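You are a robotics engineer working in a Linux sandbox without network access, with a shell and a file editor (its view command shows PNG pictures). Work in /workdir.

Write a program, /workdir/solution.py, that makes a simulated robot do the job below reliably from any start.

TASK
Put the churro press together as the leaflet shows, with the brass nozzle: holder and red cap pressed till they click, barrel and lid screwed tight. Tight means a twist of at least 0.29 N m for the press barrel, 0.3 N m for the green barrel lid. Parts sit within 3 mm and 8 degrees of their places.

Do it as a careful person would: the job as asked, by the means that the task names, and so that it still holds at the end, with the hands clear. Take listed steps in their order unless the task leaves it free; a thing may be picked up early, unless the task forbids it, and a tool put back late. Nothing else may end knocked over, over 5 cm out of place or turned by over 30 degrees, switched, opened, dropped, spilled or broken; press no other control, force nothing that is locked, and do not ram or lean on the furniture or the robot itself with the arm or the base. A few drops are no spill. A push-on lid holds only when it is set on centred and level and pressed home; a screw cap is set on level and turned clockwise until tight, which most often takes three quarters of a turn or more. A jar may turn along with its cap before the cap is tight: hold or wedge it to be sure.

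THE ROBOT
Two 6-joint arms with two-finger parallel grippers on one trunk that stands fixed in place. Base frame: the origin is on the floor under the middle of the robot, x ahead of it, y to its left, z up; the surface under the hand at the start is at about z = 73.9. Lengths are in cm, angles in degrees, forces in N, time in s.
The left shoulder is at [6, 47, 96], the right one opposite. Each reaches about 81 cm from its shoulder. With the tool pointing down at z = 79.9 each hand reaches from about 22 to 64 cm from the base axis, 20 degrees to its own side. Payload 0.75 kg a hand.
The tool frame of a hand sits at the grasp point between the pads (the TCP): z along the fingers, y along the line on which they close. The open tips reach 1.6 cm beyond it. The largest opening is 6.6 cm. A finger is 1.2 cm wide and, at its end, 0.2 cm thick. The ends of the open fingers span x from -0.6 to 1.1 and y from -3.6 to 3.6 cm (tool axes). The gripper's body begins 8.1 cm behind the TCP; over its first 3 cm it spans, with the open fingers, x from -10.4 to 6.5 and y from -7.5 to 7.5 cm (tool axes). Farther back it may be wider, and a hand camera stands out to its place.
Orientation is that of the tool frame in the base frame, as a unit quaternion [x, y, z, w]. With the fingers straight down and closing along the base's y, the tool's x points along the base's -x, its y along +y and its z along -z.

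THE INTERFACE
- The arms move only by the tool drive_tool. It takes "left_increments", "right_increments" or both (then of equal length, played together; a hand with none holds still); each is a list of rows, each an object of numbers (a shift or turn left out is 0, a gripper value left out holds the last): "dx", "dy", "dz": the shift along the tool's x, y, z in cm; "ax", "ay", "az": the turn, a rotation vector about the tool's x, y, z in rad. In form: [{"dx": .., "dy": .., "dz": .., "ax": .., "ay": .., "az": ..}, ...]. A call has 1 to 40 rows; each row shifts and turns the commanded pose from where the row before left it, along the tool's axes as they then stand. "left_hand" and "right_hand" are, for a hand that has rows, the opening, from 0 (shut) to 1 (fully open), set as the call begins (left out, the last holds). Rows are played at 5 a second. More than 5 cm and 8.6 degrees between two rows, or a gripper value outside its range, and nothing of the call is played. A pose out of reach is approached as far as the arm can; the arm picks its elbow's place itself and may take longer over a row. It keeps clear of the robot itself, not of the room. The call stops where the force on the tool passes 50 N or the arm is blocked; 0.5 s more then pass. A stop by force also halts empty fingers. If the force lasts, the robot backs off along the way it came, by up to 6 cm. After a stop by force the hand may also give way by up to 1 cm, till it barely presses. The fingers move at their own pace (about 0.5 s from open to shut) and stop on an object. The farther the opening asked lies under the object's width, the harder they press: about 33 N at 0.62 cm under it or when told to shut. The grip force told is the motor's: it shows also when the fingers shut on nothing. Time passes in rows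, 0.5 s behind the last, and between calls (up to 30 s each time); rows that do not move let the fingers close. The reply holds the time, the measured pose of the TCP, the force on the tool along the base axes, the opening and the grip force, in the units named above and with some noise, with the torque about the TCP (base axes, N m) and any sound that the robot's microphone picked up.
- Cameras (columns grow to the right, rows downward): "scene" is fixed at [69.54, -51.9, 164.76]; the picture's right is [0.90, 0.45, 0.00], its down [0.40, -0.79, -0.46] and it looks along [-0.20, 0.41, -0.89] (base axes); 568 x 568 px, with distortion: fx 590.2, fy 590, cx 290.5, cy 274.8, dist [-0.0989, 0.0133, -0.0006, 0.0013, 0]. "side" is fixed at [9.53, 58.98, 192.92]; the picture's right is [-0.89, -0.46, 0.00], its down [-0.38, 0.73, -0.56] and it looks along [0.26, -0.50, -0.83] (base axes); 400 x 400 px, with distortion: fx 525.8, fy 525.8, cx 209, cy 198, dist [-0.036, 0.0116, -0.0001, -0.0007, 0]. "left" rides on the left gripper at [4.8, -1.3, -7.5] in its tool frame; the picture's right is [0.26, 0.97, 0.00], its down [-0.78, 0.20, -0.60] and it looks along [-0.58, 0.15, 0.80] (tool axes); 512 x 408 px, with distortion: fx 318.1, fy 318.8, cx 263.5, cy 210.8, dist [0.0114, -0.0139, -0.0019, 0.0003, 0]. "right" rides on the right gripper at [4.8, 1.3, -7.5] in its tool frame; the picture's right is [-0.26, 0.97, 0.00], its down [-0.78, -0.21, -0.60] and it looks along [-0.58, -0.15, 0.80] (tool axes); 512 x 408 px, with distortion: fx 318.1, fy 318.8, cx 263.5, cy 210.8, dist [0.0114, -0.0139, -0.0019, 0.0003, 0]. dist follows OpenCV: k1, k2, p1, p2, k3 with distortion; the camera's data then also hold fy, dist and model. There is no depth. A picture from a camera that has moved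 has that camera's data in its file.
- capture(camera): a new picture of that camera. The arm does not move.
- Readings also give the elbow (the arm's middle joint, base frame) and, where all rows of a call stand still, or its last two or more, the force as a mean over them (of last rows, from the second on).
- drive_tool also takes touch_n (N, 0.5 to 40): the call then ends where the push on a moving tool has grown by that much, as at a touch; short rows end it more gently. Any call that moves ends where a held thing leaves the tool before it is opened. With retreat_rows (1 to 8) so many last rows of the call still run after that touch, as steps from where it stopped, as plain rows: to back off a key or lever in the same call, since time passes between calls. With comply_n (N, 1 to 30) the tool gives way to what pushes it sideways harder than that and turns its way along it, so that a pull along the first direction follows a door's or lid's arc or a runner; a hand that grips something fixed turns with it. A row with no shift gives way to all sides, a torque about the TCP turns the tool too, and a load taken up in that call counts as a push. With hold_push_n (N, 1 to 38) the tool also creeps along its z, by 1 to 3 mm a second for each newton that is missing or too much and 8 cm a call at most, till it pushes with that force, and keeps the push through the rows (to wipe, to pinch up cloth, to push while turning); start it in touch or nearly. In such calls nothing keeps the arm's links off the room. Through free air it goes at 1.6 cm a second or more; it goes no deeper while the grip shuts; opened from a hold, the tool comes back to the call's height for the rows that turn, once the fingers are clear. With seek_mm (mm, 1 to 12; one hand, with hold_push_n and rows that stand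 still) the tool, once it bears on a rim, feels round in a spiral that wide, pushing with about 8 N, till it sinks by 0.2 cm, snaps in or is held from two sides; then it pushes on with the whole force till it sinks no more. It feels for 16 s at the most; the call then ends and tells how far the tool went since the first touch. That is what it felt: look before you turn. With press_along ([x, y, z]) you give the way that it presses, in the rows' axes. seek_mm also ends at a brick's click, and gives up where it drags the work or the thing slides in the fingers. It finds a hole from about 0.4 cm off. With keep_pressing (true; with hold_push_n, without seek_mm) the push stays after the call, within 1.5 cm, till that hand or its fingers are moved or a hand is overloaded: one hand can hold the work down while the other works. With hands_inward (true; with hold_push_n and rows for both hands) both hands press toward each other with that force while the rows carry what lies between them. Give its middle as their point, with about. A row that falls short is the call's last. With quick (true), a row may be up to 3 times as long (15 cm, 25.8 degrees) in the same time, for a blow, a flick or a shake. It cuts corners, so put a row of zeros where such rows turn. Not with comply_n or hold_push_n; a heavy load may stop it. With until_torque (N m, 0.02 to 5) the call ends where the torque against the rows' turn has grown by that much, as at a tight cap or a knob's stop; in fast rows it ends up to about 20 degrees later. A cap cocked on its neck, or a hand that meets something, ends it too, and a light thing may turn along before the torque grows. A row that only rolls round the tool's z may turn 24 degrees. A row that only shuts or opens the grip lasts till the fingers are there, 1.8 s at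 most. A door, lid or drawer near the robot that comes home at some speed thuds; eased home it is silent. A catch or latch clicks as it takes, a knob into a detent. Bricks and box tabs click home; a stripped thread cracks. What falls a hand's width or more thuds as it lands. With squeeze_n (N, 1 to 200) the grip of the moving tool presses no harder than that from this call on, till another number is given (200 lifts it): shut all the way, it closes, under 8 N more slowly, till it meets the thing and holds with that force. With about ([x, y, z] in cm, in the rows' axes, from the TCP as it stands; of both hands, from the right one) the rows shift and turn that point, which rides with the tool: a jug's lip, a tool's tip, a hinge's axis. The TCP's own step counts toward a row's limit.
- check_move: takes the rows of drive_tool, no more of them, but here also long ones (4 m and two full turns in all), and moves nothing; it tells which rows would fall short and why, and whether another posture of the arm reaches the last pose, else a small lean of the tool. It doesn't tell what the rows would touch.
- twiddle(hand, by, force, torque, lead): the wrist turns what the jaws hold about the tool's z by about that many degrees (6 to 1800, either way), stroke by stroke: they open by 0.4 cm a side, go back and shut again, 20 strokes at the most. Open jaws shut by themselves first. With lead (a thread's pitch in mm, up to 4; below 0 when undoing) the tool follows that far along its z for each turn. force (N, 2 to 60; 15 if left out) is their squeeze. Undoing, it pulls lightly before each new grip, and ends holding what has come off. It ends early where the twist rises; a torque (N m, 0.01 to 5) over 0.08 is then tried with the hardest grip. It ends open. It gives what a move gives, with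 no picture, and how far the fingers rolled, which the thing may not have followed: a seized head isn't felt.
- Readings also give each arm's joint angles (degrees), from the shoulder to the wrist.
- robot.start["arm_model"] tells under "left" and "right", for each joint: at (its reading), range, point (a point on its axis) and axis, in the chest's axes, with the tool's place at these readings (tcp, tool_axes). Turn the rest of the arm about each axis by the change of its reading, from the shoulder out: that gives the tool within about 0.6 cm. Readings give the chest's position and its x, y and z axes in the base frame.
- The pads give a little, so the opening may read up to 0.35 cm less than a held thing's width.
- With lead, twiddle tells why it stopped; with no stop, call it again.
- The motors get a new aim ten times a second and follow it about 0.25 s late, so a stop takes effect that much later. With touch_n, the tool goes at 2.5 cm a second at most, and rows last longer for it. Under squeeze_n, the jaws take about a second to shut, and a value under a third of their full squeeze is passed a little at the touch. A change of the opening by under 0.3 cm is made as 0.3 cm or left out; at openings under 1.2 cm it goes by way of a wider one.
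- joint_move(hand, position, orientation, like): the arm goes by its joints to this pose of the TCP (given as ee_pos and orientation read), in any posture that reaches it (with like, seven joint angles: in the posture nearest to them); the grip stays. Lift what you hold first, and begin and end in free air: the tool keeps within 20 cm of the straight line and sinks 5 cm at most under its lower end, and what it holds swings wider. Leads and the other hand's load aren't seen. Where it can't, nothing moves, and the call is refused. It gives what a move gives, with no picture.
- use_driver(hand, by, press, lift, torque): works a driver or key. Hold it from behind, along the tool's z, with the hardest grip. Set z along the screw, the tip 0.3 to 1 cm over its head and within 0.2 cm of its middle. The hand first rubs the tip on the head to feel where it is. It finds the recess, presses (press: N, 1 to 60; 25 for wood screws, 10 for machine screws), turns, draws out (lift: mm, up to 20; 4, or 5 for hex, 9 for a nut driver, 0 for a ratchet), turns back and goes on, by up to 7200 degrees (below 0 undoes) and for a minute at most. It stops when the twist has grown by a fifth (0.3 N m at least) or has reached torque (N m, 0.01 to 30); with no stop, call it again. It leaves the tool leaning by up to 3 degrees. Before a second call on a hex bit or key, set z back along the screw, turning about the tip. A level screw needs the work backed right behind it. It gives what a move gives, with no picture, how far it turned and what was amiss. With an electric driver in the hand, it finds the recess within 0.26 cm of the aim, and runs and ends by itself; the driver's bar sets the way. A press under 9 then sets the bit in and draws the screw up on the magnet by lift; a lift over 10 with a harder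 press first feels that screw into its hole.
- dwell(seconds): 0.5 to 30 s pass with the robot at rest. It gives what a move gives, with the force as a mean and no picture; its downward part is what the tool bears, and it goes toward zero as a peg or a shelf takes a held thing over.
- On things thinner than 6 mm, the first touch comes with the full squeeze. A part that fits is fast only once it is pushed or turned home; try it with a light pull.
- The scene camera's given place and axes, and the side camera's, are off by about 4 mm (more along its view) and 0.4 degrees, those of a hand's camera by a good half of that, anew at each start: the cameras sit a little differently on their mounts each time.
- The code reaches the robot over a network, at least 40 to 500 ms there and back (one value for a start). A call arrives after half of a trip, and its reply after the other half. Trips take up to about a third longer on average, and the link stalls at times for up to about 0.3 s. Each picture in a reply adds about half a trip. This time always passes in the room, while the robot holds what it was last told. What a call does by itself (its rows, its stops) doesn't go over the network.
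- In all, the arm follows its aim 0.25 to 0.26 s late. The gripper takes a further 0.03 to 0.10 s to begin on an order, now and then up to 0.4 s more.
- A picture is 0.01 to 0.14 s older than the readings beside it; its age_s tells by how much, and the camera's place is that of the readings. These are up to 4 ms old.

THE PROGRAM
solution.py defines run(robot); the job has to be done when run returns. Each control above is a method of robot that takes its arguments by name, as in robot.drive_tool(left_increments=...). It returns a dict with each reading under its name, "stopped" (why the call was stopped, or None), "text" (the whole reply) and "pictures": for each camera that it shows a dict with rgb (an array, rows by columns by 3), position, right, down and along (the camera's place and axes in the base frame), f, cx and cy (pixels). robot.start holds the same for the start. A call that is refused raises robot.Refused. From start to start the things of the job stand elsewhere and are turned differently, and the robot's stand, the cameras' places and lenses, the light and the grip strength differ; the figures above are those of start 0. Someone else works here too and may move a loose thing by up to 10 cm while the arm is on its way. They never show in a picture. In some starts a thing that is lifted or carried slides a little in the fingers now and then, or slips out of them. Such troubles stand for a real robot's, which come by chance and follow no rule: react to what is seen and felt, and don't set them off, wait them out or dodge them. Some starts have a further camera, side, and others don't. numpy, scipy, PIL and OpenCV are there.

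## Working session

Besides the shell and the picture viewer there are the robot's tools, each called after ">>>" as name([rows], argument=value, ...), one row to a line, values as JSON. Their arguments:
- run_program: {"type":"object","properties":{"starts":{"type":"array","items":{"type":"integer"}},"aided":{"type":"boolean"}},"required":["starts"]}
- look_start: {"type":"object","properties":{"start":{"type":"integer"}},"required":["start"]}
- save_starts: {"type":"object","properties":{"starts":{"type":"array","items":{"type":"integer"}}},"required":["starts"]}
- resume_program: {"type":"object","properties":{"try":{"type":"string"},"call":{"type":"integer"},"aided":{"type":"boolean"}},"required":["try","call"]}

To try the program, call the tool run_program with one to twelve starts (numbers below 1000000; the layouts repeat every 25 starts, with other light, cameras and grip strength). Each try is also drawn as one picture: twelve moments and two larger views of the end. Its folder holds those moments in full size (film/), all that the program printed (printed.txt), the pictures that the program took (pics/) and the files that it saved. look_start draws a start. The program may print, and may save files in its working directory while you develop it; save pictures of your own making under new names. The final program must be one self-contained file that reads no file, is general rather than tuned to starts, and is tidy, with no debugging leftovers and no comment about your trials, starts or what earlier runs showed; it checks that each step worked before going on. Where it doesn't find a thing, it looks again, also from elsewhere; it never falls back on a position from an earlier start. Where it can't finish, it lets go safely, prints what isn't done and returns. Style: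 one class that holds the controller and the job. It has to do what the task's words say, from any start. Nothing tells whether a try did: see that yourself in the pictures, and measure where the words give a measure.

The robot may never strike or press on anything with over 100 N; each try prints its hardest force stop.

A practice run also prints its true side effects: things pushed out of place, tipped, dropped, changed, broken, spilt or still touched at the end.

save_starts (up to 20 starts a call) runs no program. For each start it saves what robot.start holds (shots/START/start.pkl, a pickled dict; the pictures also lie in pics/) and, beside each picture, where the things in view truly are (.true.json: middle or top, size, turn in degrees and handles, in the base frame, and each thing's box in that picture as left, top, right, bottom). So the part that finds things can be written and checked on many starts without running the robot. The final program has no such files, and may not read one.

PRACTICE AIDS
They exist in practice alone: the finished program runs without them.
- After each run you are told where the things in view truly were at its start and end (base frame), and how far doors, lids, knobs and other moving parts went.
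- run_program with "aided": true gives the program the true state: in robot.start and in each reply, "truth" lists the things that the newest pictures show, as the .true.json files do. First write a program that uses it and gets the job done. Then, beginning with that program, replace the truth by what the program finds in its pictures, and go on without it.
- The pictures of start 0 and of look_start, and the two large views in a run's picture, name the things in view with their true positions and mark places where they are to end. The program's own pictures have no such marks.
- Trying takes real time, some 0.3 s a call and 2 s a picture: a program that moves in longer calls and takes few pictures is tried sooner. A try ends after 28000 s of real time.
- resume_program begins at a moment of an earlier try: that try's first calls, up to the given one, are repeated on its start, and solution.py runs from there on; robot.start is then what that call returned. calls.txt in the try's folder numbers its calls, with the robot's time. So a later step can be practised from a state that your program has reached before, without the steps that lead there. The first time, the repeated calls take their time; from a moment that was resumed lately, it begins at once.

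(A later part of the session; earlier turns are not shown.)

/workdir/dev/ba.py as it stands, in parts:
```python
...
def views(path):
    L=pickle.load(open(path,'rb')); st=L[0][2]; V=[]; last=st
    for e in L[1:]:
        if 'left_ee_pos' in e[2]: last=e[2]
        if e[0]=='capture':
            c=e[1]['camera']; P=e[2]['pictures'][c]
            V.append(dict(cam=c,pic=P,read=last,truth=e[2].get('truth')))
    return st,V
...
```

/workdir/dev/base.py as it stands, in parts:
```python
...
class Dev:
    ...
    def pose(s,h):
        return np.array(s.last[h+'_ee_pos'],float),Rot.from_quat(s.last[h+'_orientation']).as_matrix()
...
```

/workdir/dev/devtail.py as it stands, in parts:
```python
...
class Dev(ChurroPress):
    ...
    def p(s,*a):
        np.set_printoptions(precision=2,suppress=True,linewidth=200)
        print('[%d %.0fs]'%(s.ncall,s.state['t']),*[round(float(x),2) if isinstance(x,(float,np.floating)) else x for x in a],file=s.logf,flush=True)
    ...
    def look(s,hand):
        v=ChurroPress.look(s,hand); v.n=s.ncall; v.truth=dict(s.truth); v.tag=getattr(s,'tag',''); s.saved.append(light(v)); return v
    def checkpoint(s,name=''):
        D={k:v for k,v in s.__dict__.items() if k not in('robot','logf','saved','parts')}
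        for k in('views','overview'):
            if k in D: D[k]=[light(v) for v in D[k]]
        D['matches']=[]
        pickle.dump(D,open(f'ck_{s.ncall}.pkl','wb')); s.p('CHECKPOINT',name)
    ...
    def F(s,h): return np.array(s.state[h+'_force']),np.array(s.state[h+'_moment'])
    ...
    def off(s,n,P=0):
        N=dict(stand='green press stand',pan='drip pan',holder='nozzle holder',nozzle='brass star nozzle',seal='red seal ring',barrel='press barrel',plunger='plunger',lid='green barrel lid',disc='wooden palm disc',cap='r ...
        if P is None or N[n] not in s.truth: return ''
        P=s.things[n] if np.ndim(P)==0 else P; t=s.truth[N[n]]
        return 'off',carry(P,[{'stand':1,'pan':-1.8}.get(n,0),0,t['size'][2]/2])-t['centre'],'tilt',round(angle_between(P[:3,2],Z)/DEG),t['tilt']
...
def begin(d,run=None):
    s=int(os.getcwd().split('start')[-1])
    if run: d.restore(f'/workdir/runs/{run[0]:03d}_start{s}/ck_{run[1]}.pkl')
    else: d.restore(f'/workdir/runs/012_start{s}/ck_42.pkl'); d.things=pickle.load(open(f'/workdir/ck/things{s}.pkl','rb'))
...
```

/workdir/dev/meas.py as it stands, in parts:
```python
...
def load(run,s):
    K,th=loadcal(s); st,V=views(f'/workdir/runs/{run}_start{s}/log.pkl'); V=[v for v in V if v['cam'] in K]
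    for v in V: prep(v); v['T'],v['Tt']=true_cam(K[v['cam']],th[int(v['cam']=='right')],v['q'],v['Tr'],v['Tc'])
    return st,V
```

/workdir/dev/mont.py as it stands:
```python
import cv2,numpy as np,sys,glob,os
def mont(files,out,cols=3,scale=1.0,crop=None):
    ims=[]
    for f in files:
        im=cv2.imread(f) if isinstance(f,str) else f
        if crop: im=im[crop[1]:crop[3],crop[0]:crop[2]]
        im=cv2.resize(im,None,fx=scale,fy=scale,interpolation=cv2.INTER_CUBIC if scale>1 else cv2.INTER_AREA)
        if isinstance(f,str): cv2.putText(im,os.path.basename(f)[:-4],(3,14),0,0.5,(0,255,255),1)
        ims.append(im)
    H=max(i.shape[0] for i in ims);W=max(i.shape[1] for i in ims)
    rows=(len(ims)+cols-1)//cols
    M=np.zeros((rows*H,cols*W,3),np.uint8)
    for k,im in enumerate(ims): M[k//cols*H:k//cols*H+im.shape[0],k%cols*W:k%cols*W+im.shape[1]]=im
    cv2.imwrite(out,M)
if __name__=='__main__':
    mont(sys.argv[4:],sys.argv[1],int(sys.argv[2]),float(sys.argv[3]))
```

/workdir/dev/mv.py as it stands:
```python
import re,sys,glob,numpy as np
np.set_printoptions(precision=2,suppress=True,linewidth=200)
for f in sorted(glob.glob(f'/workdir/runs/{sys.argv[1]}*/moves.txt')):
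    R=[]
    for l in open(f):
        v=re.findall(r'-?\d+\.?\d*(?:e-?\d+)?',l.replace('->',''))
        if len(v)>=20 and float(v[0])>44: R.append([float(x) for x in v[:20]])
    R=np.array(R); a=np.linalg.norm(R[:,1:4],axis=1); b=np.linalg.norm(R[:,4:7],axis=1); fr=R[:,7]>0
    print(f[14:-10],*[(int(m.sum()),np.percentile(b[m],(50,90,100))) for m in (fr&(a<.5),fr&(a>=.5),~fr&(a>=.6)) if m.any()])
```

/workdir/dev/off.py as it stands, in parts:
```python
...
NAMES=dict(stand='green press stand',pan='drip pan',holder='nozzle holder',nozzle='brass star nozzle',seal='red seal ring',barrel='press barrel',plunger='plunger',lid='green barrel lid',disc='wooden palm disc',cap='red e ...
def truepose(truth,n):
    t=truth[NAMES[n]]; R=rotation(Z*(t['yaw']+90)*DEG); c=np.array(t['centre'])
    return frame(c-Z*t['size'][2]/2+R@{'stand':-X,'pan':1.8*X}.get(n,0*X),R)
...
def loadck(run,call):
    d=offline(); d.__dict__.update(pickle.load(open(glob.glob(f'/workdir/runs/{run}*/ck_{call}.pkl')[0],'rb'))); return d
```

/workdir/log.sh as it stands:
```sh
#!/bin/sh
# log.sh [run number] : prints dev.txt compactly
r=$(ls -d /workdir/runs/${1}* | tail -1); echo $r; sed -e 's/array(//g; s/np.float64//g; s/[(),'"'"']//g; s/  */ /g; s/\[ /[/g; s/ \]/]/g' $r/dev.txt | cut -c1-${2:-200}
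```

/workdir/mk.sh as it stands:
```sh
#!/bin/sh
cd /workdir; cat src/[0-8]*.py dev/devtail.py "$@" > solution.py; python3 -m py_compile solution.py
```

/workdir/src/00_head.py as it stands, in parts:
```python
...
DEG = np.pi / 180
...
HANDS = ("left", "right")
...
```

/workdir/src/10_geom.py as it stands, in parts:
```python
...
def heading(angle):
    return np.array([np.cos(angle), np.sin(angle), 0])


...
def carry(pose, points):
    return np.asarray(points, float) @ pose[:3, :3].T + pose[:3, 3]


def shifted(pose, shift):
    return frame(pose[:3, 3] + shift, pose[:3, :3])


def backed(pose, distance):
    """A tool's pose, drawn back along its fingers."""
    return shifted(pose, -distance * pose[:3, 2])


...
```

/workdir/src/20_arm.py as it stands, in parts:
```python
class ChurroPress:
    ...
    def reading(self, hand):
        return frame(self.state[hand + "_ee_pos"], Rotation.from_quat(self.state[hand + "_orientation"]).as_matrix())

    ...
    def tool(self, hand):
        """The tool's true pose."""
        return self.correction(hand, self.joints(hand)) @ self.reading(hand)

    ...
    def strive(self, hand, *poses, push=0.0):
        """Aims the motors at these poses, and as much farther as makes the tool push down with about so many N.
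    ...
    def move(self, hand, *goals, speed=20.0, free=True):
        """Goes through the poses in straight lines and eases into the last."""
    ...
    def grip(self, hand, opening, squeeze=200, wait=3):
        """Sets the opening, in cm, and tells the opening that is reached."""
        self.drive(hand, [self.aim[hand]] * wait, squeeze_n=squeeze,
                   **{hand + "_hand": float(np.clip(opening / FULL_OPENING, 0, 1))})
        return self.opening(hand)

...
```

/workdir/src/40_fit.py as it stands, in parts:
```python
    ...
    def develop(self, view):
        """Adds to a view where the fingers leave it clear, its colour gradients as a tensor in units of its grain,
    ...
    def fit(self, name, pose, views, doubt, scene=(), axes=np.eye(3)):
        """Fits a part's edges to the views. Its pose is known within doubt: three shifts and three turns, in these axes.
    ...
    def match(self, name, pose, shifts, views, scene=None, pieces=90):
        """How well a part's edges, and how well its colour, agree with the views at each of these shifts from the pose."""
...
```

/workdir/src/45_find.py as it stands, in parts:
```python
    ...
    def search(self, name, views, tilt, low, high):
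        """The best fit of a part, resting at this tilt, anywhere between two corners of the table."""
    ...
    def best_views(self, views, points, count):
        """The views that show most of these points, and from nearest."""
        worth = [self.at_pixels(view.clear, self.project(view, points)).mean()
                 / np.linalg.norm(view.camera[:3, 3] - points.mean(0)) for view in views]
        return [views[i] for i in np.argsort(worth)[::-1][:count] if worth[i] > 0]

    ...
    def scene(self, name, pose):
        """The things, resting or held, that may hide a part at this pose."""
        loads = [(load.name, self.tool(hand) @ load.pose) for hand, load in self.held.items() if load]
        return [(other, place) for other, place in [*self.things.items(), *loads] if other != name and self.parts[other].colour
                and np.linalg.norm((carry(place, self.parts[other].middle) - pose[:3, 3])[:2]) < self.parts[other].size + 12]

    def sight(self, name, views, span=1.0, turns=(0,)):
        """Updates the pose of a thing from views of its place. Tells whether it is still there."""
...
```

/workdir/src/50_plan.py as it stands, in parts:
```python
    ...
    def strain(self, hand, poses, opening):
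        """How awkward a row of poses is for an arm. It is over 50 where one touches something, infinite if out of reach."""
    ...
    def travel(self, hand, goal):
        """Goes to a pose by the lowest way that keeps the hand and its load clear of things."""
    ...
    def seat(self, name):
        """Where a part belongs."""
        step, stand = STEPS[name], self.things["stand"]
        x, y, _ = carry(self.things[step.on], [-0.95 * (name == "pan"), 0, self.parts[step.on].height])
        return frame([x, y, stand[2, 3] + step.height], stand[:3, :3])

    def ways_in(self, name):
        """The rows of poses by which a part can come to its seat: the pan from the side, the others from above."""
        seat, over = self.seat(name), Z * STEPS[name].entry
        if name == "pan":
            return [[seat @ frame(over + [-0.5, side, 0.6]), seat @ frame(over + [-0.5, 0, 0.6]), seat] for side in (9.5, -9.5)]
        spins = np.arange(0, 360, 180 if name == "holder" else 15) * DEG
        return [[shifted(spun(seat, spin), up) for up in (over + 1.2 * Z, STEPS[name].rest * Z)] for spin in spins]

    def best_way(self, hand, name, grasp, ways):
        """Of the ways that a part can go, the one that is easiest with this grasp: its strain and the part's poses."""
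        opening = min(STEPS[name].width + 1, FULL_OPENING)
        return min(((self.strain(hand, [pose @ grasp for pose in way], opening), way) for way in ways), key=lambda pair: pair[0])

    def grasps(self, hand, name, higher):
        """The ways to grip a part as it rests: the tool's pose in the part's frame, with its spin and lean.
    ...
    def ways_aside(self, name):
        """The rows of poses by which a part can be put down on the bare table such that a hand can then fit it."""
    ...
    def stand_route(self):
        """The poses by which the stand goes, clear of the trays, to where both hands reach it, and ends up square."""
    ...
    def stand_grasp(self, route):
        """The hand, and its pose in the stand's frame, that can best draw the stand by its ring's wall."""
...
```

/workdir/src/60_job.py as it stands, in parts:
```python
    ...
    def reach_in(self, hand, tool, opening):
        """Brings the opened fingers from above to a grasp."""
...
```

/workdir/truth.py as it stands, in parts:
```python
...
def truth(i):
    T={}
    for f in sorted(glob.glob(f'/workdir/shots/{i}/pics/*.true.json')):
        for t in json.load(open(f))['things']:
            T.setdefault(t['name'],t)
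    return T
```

```bash
cd /workdir; cat > dev/raw.py <<'E'
exec(open('/workdir/dev/off.py').read())
RAW,st=pickle.load(open(f'runs/{sys.argv[1]}/raw.pkl','rb'))
for r in RAW:
    if int(sys.argv[2])<=r['n']<=int(sys.argv[3]): print(r['n'],r['hand'][0],r['by'][-2][:6],r['read'][:3,3].round(1),(r['aim']-r['read'])[:3,3].round(1),r['F'][:3].round(),r['F'][3:].round(1))
E
for s in 0 6 16; do python3 dev/raw.py 033_start$s 50 63 | grep draw_s; echo; done; python3 dev/raw.py 033_start3 50 62 | grep draw_s;  python3 dev/mv.py 033 | sed 's/array//g'
```

```text
53 r draw_s [52.2 -6.4 82.3] [0.6 0.2 2.6] [6. 7. 0.] [-0.2  0.  -0.3]
54 r draw_s [52.  -6.5 82.4] [0.8 0.3 2.6] [25. 19.  0.] [-0.2  0.2  0. ]
55 r draw_s [51.5 -6.8 82.4] [-0.5  1.5  2.6] [26. 16. -1.] [-0.2  0.2 -0.1]
56 r draw_s [51.  -6.8 82.4] [-1.5  2.3  2.6] [27. 12.  0.] [-0.   0.3 -0. ]
57 r draw_s [50.2 -6.7 82.4] [-2.5  3.4  2.6] [26.  6. -1.] [-0.1 -0.1 -0.3]
58 r draw_s [49.4 -6.3 82.4] [-3.9  4.6  2.7] [20. -3.  0.] [ 0.  -0.4 -0.2]
59 r draw_s [47.8 -5.3 82.3] [-4.2  5.   2.8] [-9. -8. -0.] [-0.1 -0.2 -0.1]

54 r draw_s [53.3 -3.7 83.4] [0.2 0.5 2.9] [10.  9.  0.] [-0.3 -0.2 -0.1]
55 r draw_s [53.3 -3.9 83.4] [0.3 0.7 2.9] [28. 22.  0.] [-0.4  0.4 -0.2]
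56 r draw_s [52.8 -4.1 83.4] [-0.5  1.1  2.7] [28. 19. -0.] [-0.2  0.3  0.1]
57 r draw_s [52.3 -4.3 83.4] [-1.4  2.1  2.7] [30. 16.  0.] [-0.4  0.5  0. ]
58 r draw_s [51.7 -4.5 83.4] [-2.5  3.2  2.7] [30. 12.  0.] [-0.1  0.1 -0. ]
59 r draw_s [51.1 -4.4 83.3] [-3.9  4.4  2.8] [29.  6. -0.] [ 0.2 -0.2 -0.1]
60 r draw_s [51.1 -4.4 83.3] [-6.   5.9  2.9] [6. 7. 1.] [-0.4 -0.  -0.2]

58 r draw_s [57.4 -3.8 81.4] [0.6 0.1 1.7] [-16. -13.   2.] [ 0.2 -0.  -0.1]
59 r draw_s [57.1 -4.1 81.4] [0.9 0.3 1.7] [29. 22. -9.] [ 0.1  0.2 -0. ]
60 r draw_s [56.8 -4.4 81.4] [-0.4  1.3  2.9] [30. 21. -8.] [ 0.   0.1 -0.3]
61 r draw_s [56.4 -4.7 81.5] [-1.4  2.3  2.7] [31. 16. -8.] [ 0.   0.2 -0.3]
62 r draw_s [56.4 -4.8 81.5] [-3.2  3.5  2.6] [29.  8. -8.] [ 0.4 -0.1 -0.2]
63 r draw_s [56.4 -4.8 81.5] [-4.8  5.   2.4] [5. 5. 0.] [-0.1  0.  -0.3]

50 l draw_s [53.4 -2.5 83.2] [ 0.1 -0.6  1.1] [-12.  13.  -0.] [-0.  -0.1 -0.1]
51 l draw_s [53.  -2.3 83.2] [ 0.5 -0.8  1.1] [ 17. -14.  -2.] [ 0.4  0.1 -0.2]
52 l draw_s [52.1 -2.7 83.3] [ 0.  -1.   2.1] [ 17. -11.  -2.] [ 0.3  0.2 -0.2]
53 l draw_s [50.5 -3.4 83.3] [-0.5 -1.5  2.1] [15. -8.  0.] [ 0.3 -0.2 -0.1]
54 l draw_s [48.5 -4.1 83.3] [-0.2 -1.6  2. ] [ 14. -10.  -1.] [ 0.2 -0.2 -0.1]
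55 l draw_s [47.  -4.  83.3] [-0.1 -1.9  2. ] [ 14. -10.  -2.] [ 0.4 -0.  -0.2]
56 l draw_s [45.5 -4.  83.3] [ 0.3 -1.6  2. ] [ 13. -10.  -2.] [ 0.2  0.  -0.1]
57 l draw_s [43.8 -4.2 83.3] [-0.  -1.5  1.9] [12. -9. -2.] [ 0.2  0.1 -0.2]
58 l draw_s [42.2 -4.6 83.3] [-0.2 -1.5  1.8] [11. -8. -0.] [ 0.2 -0.1 -0.1]
59 l draw_s [40.4 -4.7 83.3] [ 0.1 -1.6  1.8] [11. -8. -2.] [ 0.1 -0.2 -0.1]
60 l draw_s [38.7 -4.9 83.4] [-0.2 -1.5  1.7] [10. -9. -2.] [ 0.2  0.  -0.2]
61 l draw_s [37.  -4.9 83.4] [ 0.  -1.5  1.7] [10. -9. -2.] [ 0.3 -0.  -0.2]
62 l draw_s [35.2 -5.1 83.4] [-0.3 -1.3  1.6] [10. -9. -3.] [ 0.3  0.1 -0.2]
033_start0 (4, ([0.14, 0.22, 0.25])) (1, ([0.13, 0.13, 0.13])) (2, ([0.12, 0.13, 0.13]))
033_start13 (32, ([0.12, 0.3 , 0.46])) (26, ([0.15, 0.39, 0.62])) (25, ([0.12, 0.43, 0.98]))
033_start16 (9, ([0.2 , 0.27, 0.31])) (1, ([0.29, 0.29, 0.29])) (2, ([0.23, 0.25, 0.26]))
033_start2 (144, ([0.11, 0.22, 0.38])) (63, ([0.15, 0.36, 0.95])) (66, ([0.14, 0.39, 0.88]))
033_start3 (269, ([0.12, 0.23, 0.53])) (80, ([0.17, 0.36, 1.3 ])) (99, ([0.22, 1.08, 1.23]))
033_start4 (147, ([0.11, 0.2 , 0.51])) (62, ([0.17, 0.4 , 1.49])) (62, ([0.14, 0.3 , 0.86]))
033_start6 (4, ([0.16, 0.36, 0.43])) (2, ([0.18, 0.22, 0.23])) (2, ([0.32, 0.33, 0.33]))
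033_start7 (129, ([0.11, 0.25, 0.5 ])) (60, ([0.18, 0.45, 1.14])) (61, ([0.15, 0.41, 1.01]))
033_start8 (49, ([0.14, 0.28, 0.49])) (31, ([0.22, 0.6 , 0.94])) (22, ([0.16, 0.5 , 0.96]))
033_start9 (19, ([0.12, 0.21, 0.34])) (19, ([0.19, 0.29, 0.53])) (19, ([0.14, 0.27, 0.31]))
```

```bash
cd /workdir && cat > dev/e2.py <<'E'
def experiment(d):
    begin(d,(33,42)); self=d
    route = self.stand_route()
    hand, grasp = self.stand_grasp(route)
    self.travel(hand, backed(route[0] @ grasp, 6))
    self.sight("stand", [self.look(hand)])
    self.reach_in(hand, self.things["stand"] @ grasp, 2.6)
    self.grip(hand, 0, wait=5); d.checkpoint()
    T=d.tool(hand)
    for push in (0,-3,-6,-9,-12,-15,-18,-21,-24,-27,-18,-12,-6,0):
        d.strive(hand,T,T,push=push); d.look(hand)
        d.p(push,(d.tool(hand)-T)[:3,3],(d.aim[hand]-d.reading(hand))[:3,3],d.F(hand)[0],d.T('stand')[0],d.T('stand')[2])
    d.grip(hand,2.4); d.move(hand,backed(T,6))
E
./mk.sh dev/e2.py; ./log.sh 033_start9 170 | tail -n +15 | head -24;  grep -h standcheck runs/033_start*/dev.txt | awk '{printf "%s/%s ",$4,$5}'
```

```text
[42 95s] CHECKPOINT 
[44 130s] sight stand 0.58 0.34 0.62 [-0.13 -0.03 0.12] [0.01 -0. 1.]
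[50 140s] width 1.3
[80 178s] sight stand 0.58 0.34 0.56 [-0.25 -0.24 0.14] [0.01 -0. 1.]
[86 190s] sight stand 0.59 0.53 0.77 [0.05 0.03 -0.11] [0. -0. 1.]
[93 210s] sight stand 0.62 0.59 0.8 [-0. -0.04 0.03] [0. 0. 1.]
[93 210s] CHECKPOINT pan
[95 215s] sight pan 0.78 0.54 0.73 [-0.06 0.09 0.2] [-0. -0. 1.]
[95 215s] sight left_tray 0.9 0.22 0.44 [-0.01 0.16 0.02] [-0.01 0. 1.]
[95 215s] TAKE pan left 0.0 3.8 0.88 off [-0.61 0.31 0.05] tilt 0 0
[103 229s] width 2.13 31.0 [0.01 -0.06 -0.04]
[105 230s] load pan 0.61 [-0.02 -0.06 0.02] [0.04 -0.2 0.35] off [-0.64 0.26 -0.] tilt 0 0
[105 230s] load pan 0.62 [-0.08 -0.04 0.08] [-0.04 -0.53 0.18] off [-0.59 0.27 -0.07] tilt 1 0
[106 240s] >> drive_tool {} [stops so far: 1 the hardest at 50 N stopped in row 36 left hand: the force on the tool passed its limit at 50 N the readings are from after t
[106 240s] SETBACK the left arm stopped in row 36 left hand: the force on the tool passed its limit at 50 N the readings are from after the stop; the commanded pose is no
[106 240s] CHECKPOINT 
[107 241s] >> drive_tool {squeeze_n: 200 left_hand: 0.0} [stops so far: 1 the hardest at 50 N]
[108 242s] >> drive_tool {} [stops so far: 1 the hardest at 50 N]
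[109 250s] >> drive_tool {} [stops so far: 1 the hardest at 50 N]
[110 250s] load pan 0.4 [0.36 0.07 0.05] [-0.36 1.52 -0.47] off [-0.72 0.42 -1.18] tilt 2 5
[110 250s] load pan 0.56 [-0.76 0.16 -0.72] [0.51 -4.69 -1.27] off [-0.67 -0.54 -0.58] tilt 8 5
[110 250s] standcheck 0.36 264 0.07 [0.19 -0.85 0.12]
[111 251s] >> drive_tool {} [stops so far: 1 the hardest at 50 N]
[112 253s] >> drive_tool {} [stops so far: 1 the hardest at 50 N]
0.29/124 0.61/296 0.68/432 0.62/375 0.45/121 0.62/339 0.59/245 0.61/392 0.53/26 0.0/0 0.61/312 0.65/100 0.68/410 0.68/92 0.62/388 0.56/260 0.59/367 0.0/0 0.68/66 0.64/275 0.59/41 0.63/316 0.63/319 0.65/337 0.6/135 0.6/328 0.58/333 0.53/398 0.65/122 0.67/59 0.55/292 0.63/348 0.63/272 0.25/106 0.64/345 0.6/383 0.57/332 0.55/22 0.0/0 0.67/95 0.65/114 0.42/12 0.58/126 0.64/399 0.62/299 0.63/379 0.36/264 0.44/213 0.24/170 
```

>>> resume_program(try="033_start6", call=42, aided=true)

```text
start 6: the program ran to its end; ended at 117 s after 26 calls; force stops 1, the hardest at 50 N; side effects: cp stand is still touched; picture: runs/034_start6/film.png
truly, at the start (base frame, cm): green press stand middle [52.4, -1.2, 79.2], turned -95.0 degrees; drip pan middle [52.4, 30.1, 76.8], turned -87.0 degrees; brass star nozzle middle [58.1, 22.0, 77.8], turned -45.0 degrees; red seal ring middle [44.2, 24.5, 75.9], turned -87.0 degrees; plunger middle [57.9, -26.1, 82.3], turned -87.0 degrees; wooden palm disc middle [56.3, -35.6, 76.2], turned 76.0 degrees; nozzle holder middle [48.2, -17.6, 77.1], turned -10.0 degrees; press barrel middle [57.4, -17.1, 81.2], turned -87.0 degrees; green barrel lid middle [46.9, -26.7, 76.5], turned -87.0 degrees; red end cap middle [39.8, -36.2, 75.6], turned -123.0 degrees; plunger tray middle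 [52.4, -26.9, 75.4], turned -87.0 degrees; plain steel nozzle middle [48.4, 16.5, 78.0], turned -87.0 degrees; nozzle tray middle [51.1, 23.2, 77.1], turned -87.0 degrees; churro press leaflet middle [75.0, -5.3, 88.1], turned -87.0 degrees
truly, at the end (base frame, cm): green press stand middle [52.7, -1.2, 79.2], turned -95.0 degrees; drip pan middle [52.4, 30.1, 76.8], turned -87.0 degrees; brass star nozzle middle [58.1, 22.0, 77.8], turned -45.0 degrees; red seal ring middle [44.2, 24.5, 75.9], turned -87.0 degrees; plunger middle [57.9, -26.1, 82.3], turned -87.0 degrees; wooden palm disc middle [56.3, -35.6, 76.2], turned 76.0 degrees; nozzle holder middle [48.2, -17.6, 77.1], turned -10.0 degrees; press barrel middle [57.4, -17.1, 81.2], turned -87.0 degrees; green barrel lid middle [46.9, -26.7, 76.5], turned -87.0 degrees; red end cap middle [39.8, -36.2, 75.6], turned -123.0 degrees; churro press leaflet middle [75.0, -5.3, 88.1], turned -87.0 degrees; plain steel nozzle middle [48.4, 16.5, 78.0], turned -87.0 degrees; plunger tray middle [52.4, -26.9, 75.4], turned -87.0 degrees; nozzle tray middle [51.1, 23.2, 77.1], turned -87.0 degrees; small teal t-shirt middle [57.7, 48.8, 78.6], its own corners (two of the hem, then the upper outer ends) [[51.1, 48.2, 75.3], [55.7, 48.8, 75.3], [61.5, 40.1, 76.1], [52.6, 53.5, 75.3]], the middle of its top edge [66.9, 47.1, 75.4], 18% lying open; white washing tub middle [57.6, 48.0, 77.3], turned -87.0 degrees
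Traceback (most recent call last):
  File "solution.py", line 1481, in run
    try: experiment(d)
         ~~~~~~~~~~^^^
  File "solution.py", line 1494, in experiment
    d.strive(hand,T,T,push=push); d.look(hand)
    ~~~~~~~~^^^^^^^^^^^^^^^^^^^^
  File "solution.py", line 436, in strive
    self.drive(hand, self.in_rows(self.aim[hand], aims))
    ~~~~~~~~~~^^^^^^^^^^^^^^^^^^^^^^^^^^^^^^^^^^^^^^^^^^
  File "solution.py", line 380, in drive
    raise Setback(f"the {hand} arm {stopped}")
<run_path>.Setback: the right arm stopped in row 2 (right hand): the force on the tool passed its limit at 50 N (the readings are from after the stop); the commanded pose is now the measured one
```

```bash
cd /workdir && ./log.sh 034
```

```text
/workdir/runs/034_start6
[44 96s] sight stand 0.59 0.34 0.67 [-0.07 -0.03 0.12] [0. -0.01 1.]
[51 106s] CHECKPOINT 
[53 107s] 0 [-0.01 0. 0.01] [0.42 0.23 1.93] [-16.2 -14. -3.7] [52.4 -1.2 79.2] 0
[55 108s] -3 [0.02 0. 0.] [0.55 0.38 2.6] [6.7 5.3 1.] [52.4 -1.2 79.2] 0
[57 110s] -6 [0. 0.02 0.02] [0.72 0.52 3.25] [1.6 1.8 -1.4] [52.4 -1.2 79.2] 0
[59 111s] -9 [-0.02 -0.01 0.03] [0.89 0.68 3.92] [-22.8 -19.4 -12.3] [52.4 -1.2 79.2] 0
[61 112s] -12 [-0.02 0.03 0.06] [1.02 0.78 4.57] [-25.1 -20.3 -14.5] [52.4 -1.2 79.2] 0
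[63 114s] -15 [0. 0.05 0.07] [1.14 0.9 5.24] [-3.5 -3.4 -14.7] [52.4 -1.2 79.2] 0
[65 115s] -18 [0.18 0.11 0.16] [1.1 0.97 5.83] [15.5 12.6 -13.5] [52.6 -1.1 79.2] 0
[67 116s] -21 [0.29 0.09 0.05] [1.1 1.11 6.62] [33.9 29.3 -9.3] [52.7 -1.1 79.2] 0
[68 117s] >> drive_tool {} [stops so far: 1 the hardest at 50 N stopped in row 2 right hand: the force on the tool passed its limit at 50 N the readings are from after the stop; the commanded pose is 
[68 117s] Traceback most recent call last:
 File "solution.py" line 1481 in run
 try: experimentd
 ~~~~~~~~~~^^^
 File "solution.py" line 1494 in experiment
 d.strivehandTTpush=push; d.lookhand
 ~~~~~~~~^^^^^^^^^^^^^^^^^^^^
 File "solution.py" line 436 in strive
 self.drivehand self.in_rowsself.aim[hand] aims
 ~~~~~~~~~~^^^^^^^^^^^^^^^^^^^^^^^^^^^^^^^^^^^^^^^^^^
 File "solution.py" line 380 in drive
 raise Setbackf"the {hand} arm {stopped}"
<run_path>.Setback: the right arm stopped in row 2 right hand: the force on the tool passed its limit at 50 N the readings are from after the stop; the commanded pose is now the measured one
```

```bash
cd /workdir && cat > dev/moved.py <<'E'
exec(open('/workdir/dev/off.py').read())
run=sys.argv[1]; V=pickle.load(open(f'runs/{run}/views.pkl','rb'))[0]; n=NAMES[sys.argv[2]]; last=None
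for a,v in zip(V,V[1:]):
    if n in a.truth and int(sys.argv[3])<=v.n<=int(sys.argv[4]) and np.linalg.norm(np.array(v.truth[n]['centre'])-a.truth[n]['centre'])>.25:
        print(a.n,a.hand[0],a.tool[:3,3].round(),a.truth[n]['centre'],'->',v.n,v.hand[0],v.tool[:3,3].round(),v.truth[n]['centre'],v.truth[n]['yaw'],v.truth[n]['tilt'])
E
python3 dev/moved.py 033_start9 stand 81 130; python3 dev/moved.py 033_start7 right_tray 0 300;  python3 dev/moved.py 033_start13 barrel 0 300; python3 dev/moved.py 033_start8 barrel 0 300; python3 dev/raw.py 033_start9 104 107; for s in 2 4; do ./log.sh 033_start$s 130 | grep -B6 -A6 "SETBACK" | grep -v ">>"; done
```

```text
93 l [28. -4. 91.] [31.7, -3.0, 78.1] -> 95 l [49. 26. 83.] [27.2, 5.8, 78.1] -87.0 0
44 l [51. 12. 89.] [48.6, -14.4, 74.8] -> 79 l [32.  2. 88.] [52.8, -17.7, 74.8] -73.0 0
125 r [ 50. -14.  85.] [61.9, -13.9, 77.5] -> 133 r [ 50. -14.  80.] [61.7, -14.4, 77.4] -127.0 89
104 l move [49.5 25.6 79.4] [ 0.9 -0.2 -1.6] [ 3. -1. -8.] [-0.1  0.  -0.1]
106 l travel [23.4  5.7 84.4] [27.1 19.3 -2.9] [ 1. -1.  3.] [ 0.3 -0.   0. ]
107 l recove [23.4  5.7 84.4] [0. 0. 0.] [-1. -2.  3.] [ 0.3 -0.   0. ]
[509 842s] sight right_tray 0.85 0.42 0.62 [0.1 -0.01 0.02] [0. 0. 1.]
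[509 842s] TAKE lid right 0.0 6.6 1.33 off [0.31 0.55 0.1] tilt 1 0
[516 853s] width 5.7 32.8 [0.06 -0.05 -0.03]
[518 854s] load lid 0.13 [0.11 -0.05 0.] [-0.01 -1.15 0.] off [0.26 0.82 2.33] tilt 2 1
[518 854s] load lid 0.4 [0.55 0.08 1.48] [-0.42 0.82 -0.02] off [-0.14 0.73 0.86] tilt 1 1
[519 856s] SETBACK the right arm stopped in row 1 right hand: the held thing left the tool; the commanded pose is now the measured
[519 856s] CHECKPOINT 
[533 876s] find lid [0.63] off [0.35 0.5 0.04] tilt 0 0
[539 890s] sight lid 0.53 0.49 0.87 [-0.01 0.04 0.03] [0. 0. 1.]
[541 895s] sight lid 0.48 0.36 0.76 [-0.01 0.06 0.03] [-0. -0. 1.]
[541 895s] sight right_tray 0.87 0.44 0.62 [-0.01 0.01 -0.02] [-0. 0. 1.]
[541 895s] TAKE lid right 0.0 6.6 1.33 off [0.32 0.6 0.09] tilt 0 0
[714 1112s] sight right_tray 0.95 0.33 0.41 [-0.06 -0.11 0.] [0.01 0. 1.]
[714 1112s] TAKE disc right 0.0 6.6 0.86 off [-0.36 -0.12 -0.03] tilt 0 0
[721 1123s] width 5.3 32.9 [-0.11 -0.03 0.01]
[723 1125s] load disc 0.51 [-0.04 0.05 -0.01] [0.32 -1.11 -0.] off [-0.3 -0.09 -0.05] tilt 1 0
[723 1125s] load disc 0.51 [-0.05 0.05 -0.01] [0.36 -1.42 -0.02] off [-0.3 -0.09 -0.06] tilt 2 0
[724 1126s] SETBACK the right arm stopped in row 1 right hand: the held thing left the tool; the commanded pose is now the measure
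[724 1126s] CHECKPOINT 
[738 1145s] find disc [0.68] off [-0.41 -0.14 0.11] tilt 0 0
[744 1158s] sight disc 0.5 0.53 0.92 [0.06 0.01 -0.1] [0.01 0. 1.]
[746 1164s] sight disc 0.52 0.39 0.79 [-0. 0.01 -0.09] [0. 0. 1.]
[746 1164s] sight right_tray 0.94 0.32 0.42 [0.03 0.02 0.] [0.01 0. 1.]
[746 1164s] TAKE disc right 0.0 6.6 0.87 off [-0.35 -0.12 -0.08] tilt 0 0
```

```bash
cd /workdir && ./log.sh 033_start3 175 | grep -B4 "SETBACK the seal"; ./log.sh 033_start3 175 | sed -n '/CHECKPOINT plunger/,/CHECKPOINT lid/p' | grep -v "standcheck\|tray\|CHECK" | awk '!/load/ || ++k%2==1' | cut -c1-150 | head -40; ./log.sh 033_start3 175 | grep "inspect barrel"; grep -c " lower " runs/033_start{2,4,7,8,13}/dev.txt
```

```text
[237 475s] CHECKPOINT seal
[239 482s] sight seal 0.84 0.6 0.8 [0.03 -0.02 -0.08] [0. 0. 1.]
[239 482s] sight left_tray 0.75 0.26 0.52 [-0.02 -0.45 -0.02] [-0.01 0. 1.]
[239 482s] TAKE seal left 10.0 2.25 1.32 off [-0.22 0.21 -0.03] tilt 0 0
[249 498s] SETBACK the seal isnt gripped
[561 1018s] sight plunger 0.62 0.38 0.45 [-0. -0.02 -0.03] [-0.01 -0. 1.]
[561 1018s] TAKE plunger right 10.0 3.0 0.89 off [-0.2 0.14 0.11] tilt 0 0
[570 1033s] width 1.09 32.9 [-0.04 -0.03 -0.]
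[572 1035s] load plunger 0.66 [-0.07 0.04 0.] [0.11 -0.03 0.] off [-0.07 0.21 0.05] tilt 1 1
[574 1042s] load plunger 0.58 [0.01 -0.02 0.] [0. 0. 0.] off [-0.19 0.02 0.09] tilt 1 1
[585 1054s] lower 9.21 believed [-0.2 -0.46 20.43] [0.79 1.67] [-1.8 -3.3 8.7] true [-0.02 0.23 20.4] 31.0 2
[595 1065s] lower 9.23 believed [-0.19 -0.24 20.45] [0.51 1.22] [4.5 8.7 9.8] true [-0.03 0.43 20.5] 32.0 3
[606 1078s] lower 9.11 believed [-0.19 -0.81 20.33] [0.83 1.83] [3.9 6.7 14.1] true [0.19 0.04 20.4] 33.0 6
[617 1090s] lower 9.16 believed [-0.36 -0.61 20.38] [0.76 1.49] [-3.3 -5.4 4.1] true [-0.03 0.33 20.4] 33.0 8
[628 1102s] lower 9.16 believed [-0.32 -0.72 20.38] [0.75 1.51] [2.7 2.5 12.3] true [0.08 0.24 20.4] 34.0 10
[634 1109s] lower 9.16 believed [-0.18 -0.6 20.38] [0.83 1.82] [3.1 4.3 12.9] true [0.35 0.66 20.5] 36.0 12
[639 1114s] lower 9.1 believed [-0.51 -0.81 20.32] [0.7 1.59] [3.1 7.4 14.5] true [-0.03 0.43 20.5] 38.0 15
[650 1127s] lower 9.08 believed [-0.18 -0.8 20.3] [0.96 1.62] [0.8 2.5 8.3] true [0.46 0.56 20.5] 40.0 17
[661 1139s] lower 9.17 believed [-0.39 -0.38 20.39] [0.75 1.49] [3.5 6.4 14.2] true [0.22 1.05 20.6] 41.0 18
[671 1149s] lower 9.12 believed [-0.01 -0.59 20.34] [0.49 1.06] [6.3 9.9 8.3] true [0.64 0.78 20.6] 41.0 19
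[682 1162s] lower 9.17 believed [-0.25 -0.34 20.4] [0.81 1.82] [-0.7 -3.1 8.7] true [0.52 1.17 20.6] 43.0 20
[693 1174s] lower 9.08 believed [-0.22 -0.69 20.3] [0.6 1.29] [5.4 10.9 7.7] true [0.44 0.86 20.6] 43.0 21
[704 1186s] lower 9.15 believed [0.03 -0.28 20.37] [0.51 1.23] [2.8 6.5 14.] true [0.81 1.29 20.7] 44.0 23
[704 1186s] SETBACK the plunger doesnt go in
[709 1219s] load plunger 0.15 [0.07 -0.06 0.01] [-0.32 -0.71 0.] off [0.65 1.08 -0.25] tilt 2 23
[725 1247s] find plunger [0.6 0.34] off [-0.14 0.08 0.15] tilt 0 0
[731 1264s] sight plunger 0.61 0.52 0.85 [-0.02 0.01 -0.02] [0. -0. 1.]
[733 1270s] sight plunger 0.64 0.38 0.74 [0.01 0.03 -0.03] [-0. -0. 1.]
[733 1270s] TAKE plunger right 10.0 3.0 0.77 off [-0.14 0.12 0.09] tilt 0 0
[742 1285s] width 1.09 33.1 [-0.01 0.17 0.08]
[744 1287s] load plunger 0.43 [0.35 0.01 0.01] [0.11 0.07 0.] off [-0.15 0. 0.9] tilt 0 0
[746 1293s] load plunger 0.56 [-0.04 0.06 0.] [-0.14 -0.28 -0.] off [-0.26 0.1 0.08] tilt 0 0
[764 1318s] lower 0.22 believed [0.07 -0.22 11.44] [0.05 0.47] [2.2 2. 2.9] true [0.1 0.04 11.3] 48.0 0
[775 1339s] inspect plunger 0.55 0.5 [-0.06 0.07 0.06] [-0.17 -0.08] true [-0. 0.03 11.1] 48.0 0
[382 720s] inspect barrel 0.56 0.43 [-0.08 0.16 0.67] [0.27 0.31] true [-0.1 -0.06 9.7] -179.0 1
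[559 1008s] inspect barrel 0.59 0.42 [0.02 0.19 -0.03] [-0.03 -0.31] true [-0. 0.03 9.] 61.0 0
runs/033_start2/dev.txt:8
runs/033_start4/dev.txt:8
runs/033_start7/dev.txt:9
runs/033_start8/dev.txt:3
runs/033_start13/dev.txt:3
```

```bash
cd /workdir && cat > dev/align.py <<'E'
exec(open('/workdir/dev/off.py').read())
import re
MARK=dict(holder=['stand'],nozzle=['holder'],seal=['nozzle','holder'],barrel=['stand','holder'],plunger=['barrel'],lid=['barrel','plunger'],disc=['lid','plunger'],cap=['disc','plunger']); OUT={}
for run in sys.argv[1:]:
    V={v.n:v for v in pickle.load(open(f'runs/{run}/views.pkl','rb'))[0]}; L=open(f'runs/{run}/dev.txt').read().split('\n')
    for i,l in enumerate(L):
        m=re.match(r'\[(\d+) .*CHECKPOINT (\w+)',l)
        if m: ck,name=int(m[1]),m[2]
        if 'standcheck' in l and name in MARK:
            n=int(l[1:].split()[0]); d=loadck(run,ck); v=V[n]; d.develop(v); T=v.truth
            lo=np.array(L[i-2].split('off')[1].split('[')[1].split(']')[0].replace(',',' ').split(),float)
            P=shifted(truepose(T,name),lo); d.things[name]=P
            if np.linalg.norm((P-d.seat(name))[:2,3])>1: continue
            true=truepose(T,'stand')[:3,3]*.5+.5*truepose(T,MARK[name][0])[:3,3]
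            row=[(d.seat(name)[:3,3]-true-lo)[:2]]; sc=[]
            for k in MARK[name]:
                p=d.things[k]; f=d.fit(k,p,[v],[.2,.2,.02,.002,.002,.02*(d.parts[k].turns>1)],d.scene(k,p)); row.append((f.pose[:3,3]-true-lo)[:2]); sc+=[f.score,f.count]
            OUT.setdefault(name,[]).append(np.r_[np.linalg.norm(row,axis=1),sc])
for k,v in OUT.items(): print(k,MARK[k],*np.array(v).T)
E
python3 dev/align.py 033_start{2,3,4,7,8,13}
```

```text
holder ['stand'] [0.09 0.26 0.03 0.   0.02 0.1 ] [0.1  0.07 0.04 0.05 0.04 0.1 ] [0.62 0.62 0.59 0.62 0.64 0.59] [338. 386. 330. 348. 398. 313.]
nozzle ['holder'] [0.05 0.07 0.14 0.04 0.09 0.14] [0.02 0.04 0.13 0.07 0.1  0.1 ] [0.63 0.59 0.67 0.62 0.64 0.7 ] [136. 161. 151. 146. 149.  22.]
seal ['nozzle', 'holder'] [0.14 0.17 0.03 0.07 0.1  0.05] [0.07 0.1  0.15 0.19 0.14 0.11] [0.01 0.04 0.02 0.1  0.1  0.12] [0.56 0.62 0.58 0.58 0.64 0.67] [64. 51. 54. 46. 56. 53.] [0.63 0.79 0.75 0.63 0.79 0.63] [61. 62. 82. 94. 89. 84.]
barrel ['stand', 'holder'] [0.05 0.3  0.02 0.02] [0.06 0.3  0.07 0.03] [0.11 0.12 0.03 0.02] [0.79 0.   0.66 0.75] [ 16.   0. 121.  16.] [0. 0. 0. 0.] [0. 0. 0. 0.]
plunger ['barrel'] [0.22 0.05 0.13 0.01 0.16] [0.22 0.07 0.04 0.03 0.16] [0.   0.61 0.57 0.71 0.  ] [ 0. 72. 30. 48.  0.]
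lid ['barrel', 'plunger'] [0.14 0.07 0.05 0.06] [0.08 0.04 0.04 0.08] [0.11 0.05 0.11 0.04] [0.59 0.58 0.59 0.61] [231. 235. 215. 125.] [0.39 0.34 0.43 0.6 ] [21. 35. 67. 81.]
disc ['lid', 'plunger'] [0.06 0.15 0.02 0.05] [0.07 0.14 0.09 0.07] [0.06 0.16 0.05 0.07] [0.38 0.44 0.45 0.46] [148.  96.  90. 119.] [0. 0. 0. 0.] [0. 0. 0. 0.]
cap ['disc', 'plunger'] [0.05 0.07 0.07 0.08] [0.04 0.12 0.04 0.11] [0.05 0.05 0.12 0.08] [0.46 0.5  0.49 0.49] [104. 128. 128. 149.] [0.   0.34 0.24 0.63] [ 0. 14. 12. 21.]
```

```bash
cd /workdir && grep -h "CHECKPOINT barrel" runs/033_start{8,13}/dev.txt; cat > dev/lying.py <<'E'
exec(open('/workdir/dev/off.py').read())
import re
for run in sys.argv[1:]:
    ck=int(re.search(r'\[(\d+) \S+ CHECKPOINT barrel',open(f'runs/{run}/dev.txt').read())[1]); d=loadck(run,ck); n='barrel'; P=d.things[n]; print(P[:3,3]-d.table*Z,P[:3,2],d.things['plunger'][:3,3])
    for h in HANDS:
        o=[]
        for g,spin,lean in d.grasps(h,n,0):
            t=P@g; c=d.strain(h,[backed(t,6.5),backed(t,2),t,shifted(t,2.5*Z)],6.6); c2=d.strain(h,[backed(t,6.5),backed(t,2),t,shifted(t,2.5*Z)],5.9)
            if c<np.inf: o.append('%d:%.1f/%.1f(%.1f)'%(round(lean/DEG),c,c2,d.best_way(h,n,g,d.ways_in(n))[0]))
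        print(h,*o)
    A=d.ways_aside(n); print(len(A),[(w[1][1,3].round(),round(np.arctan2(w[1][1,2],w[1][0,2])/DEG)) for w in A])
E
python3 dev/lying.py 033_start8 033_start13; python3 - <<'E'
import pickle,cv2,numpy as np
ims=[]
for r in ('8','13'):
    V=pickle.load(open(f'/workdir/runs/033_start{r}/views.pkl','rb'))[0]; ims.append(V[-5].rgb[...,::-1])
cv2.imwrite('/workdir/pics/a.png',np.hstack(ims))
E
```

```text
[283 515s] CHECKPOINT barrel
[248 477s] CHECKPOINT barrel
[ 56.69 -17.27   3.47] [0.8  0.6  0.02] [ 59.55 -21.93  75.37]
left
right 110:56.6/57.5(1.9) 120:63.6/63.6(54.1)
24 [(np.float64(-27.0), 37), (np.float64(-29.0), 67), (np.float64(-30.0), 97), (np.float64(-29.0), 127), (np.float64(-26.0), 157), (np.float64(-23.0), -173), (np.float64(-21.0), -143), (np.float64(-19.0), -113), (np.float64(-18.0), -83), (np.float64(-19.0), -53), (np.float64(-22.0), -23), (np.float64(-25.0), 7), (np.float64(19.0), 37), (np.float64(17.0), 67), (np.float64(16.0), 97), (np.float64(17.0), 127), (np.float64(20.0), 157), (np.float64(23.0), -173), (np.float64(25.0), -143), (np.float64(27.0), -113), (np.float64(28.0), -83), (np.float64(27.0), -53), (np.float64(24.0), -23), (np.float64(21.0), 7)]
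[ 57.8  -11.22   3.44] [ 0.83 -0.55  0.02] [ 63.9  -22.77  74.56]
left
right
22 [(np.float64(-21.0), -34), (np.float64(-24.0), -4), (np.float64(-27.0), 26), (np.float64(-29.0), 56), (np.float64(-30.0), 86), (np.float64(-29.0), 116), (np.float64(-27.0), 146), (np.float64(-24.0), 176), (np.float64(-18.0), -94), (np.float64(-19.0), -64), (np.float64(25.0), -34), (np.float64(22.0), -4), (np.float64(19.0), 26), (np.float64(17.0), 56), (np.float64(16.0), 86), (np.float64(17.0), 116), (np.float64(19.0), 146), (np.float64(22.0), 176), (np.float64(25.0), -154), (np.float64(27.0), -124), (np.float64(28.0), -94), (np.float64(27.0), -64)]
```

View /workdir/pics/a.png

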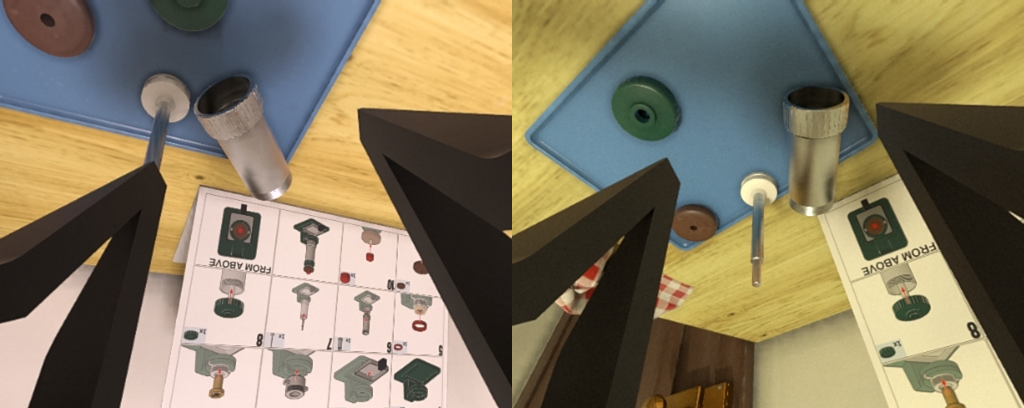

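```bash
cd /workdir && cat > dev/still.py <<'E'
exec(open('/workdir/dev/off.py').read())
rng=np.random.default_rng(0); O={}
for run in sys.argv[1:]:
    d=loadck(run,42)
    for v in d.views: d.develop(v)
    for n,P in list(d.things.items()):
        if not d.parts[n].colour: continue
        for v in d.best_views(d.views,carry(P,d.parts[n].spots),10 if n=='stand' else 5):
            for k in (0,1):
                Q=shifted(P,heading(rng.random()*7)*(rng.uniform(2,8) if k else .25))
                f=d.fit(n,Q,[v],[.3,.3,.1,.004,.004,.01],d.scene(n,Q))
                if f.count>40: O.setdefault(n,[[],[]])[k].append(f.score)
for n,(a,b) in O.items(): print(n,len(a),np.percentile(a,(0,5,50)),np.percentile(b,(50,90,100)))
E
python3 dev/still.py 033_start{0,2,3,4,7,8,9,13,16}
```

```text
stand 90 [0.51 0.56 0.62] [0.16 0.26 0.39]
left_tray 45 [0.59 0.62 0.75] [0.23 0.4  0.48]
right_tray 45 [0.56 0.6  0.81] [0.19 0.47 0.56]
pan 45 [0.5  0.59 0.66] [0.19 0.29 0.45]
barrel 45 [0.46 0.53 0.61] [0.12 0.2  0.34]
lid 45 [0.47 0.49 0.61] [0.06 0.12 0.15]
disc 45 [0.38 0.49 0.65] [0.06 0.16 0.19]
seal 44 [0.57 0.63 0.84] [0.07 0.22 0.28]
cap 41 [0.47 0.49 0.61] [0.08 0.16 0.26]
holder 45 [0.57 0.6  0.65] [0.09 0.15 0.21]
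plunger 45 [0.43 0.52 0.62] [0.1  0.2  0.25]
steel_nozzle 45 [0.41 0.49 0.59] [0.09 0.15 0.26]
nozzle 45 [0.36 0.38 0.51] [0.11 0.17 0.23]
```

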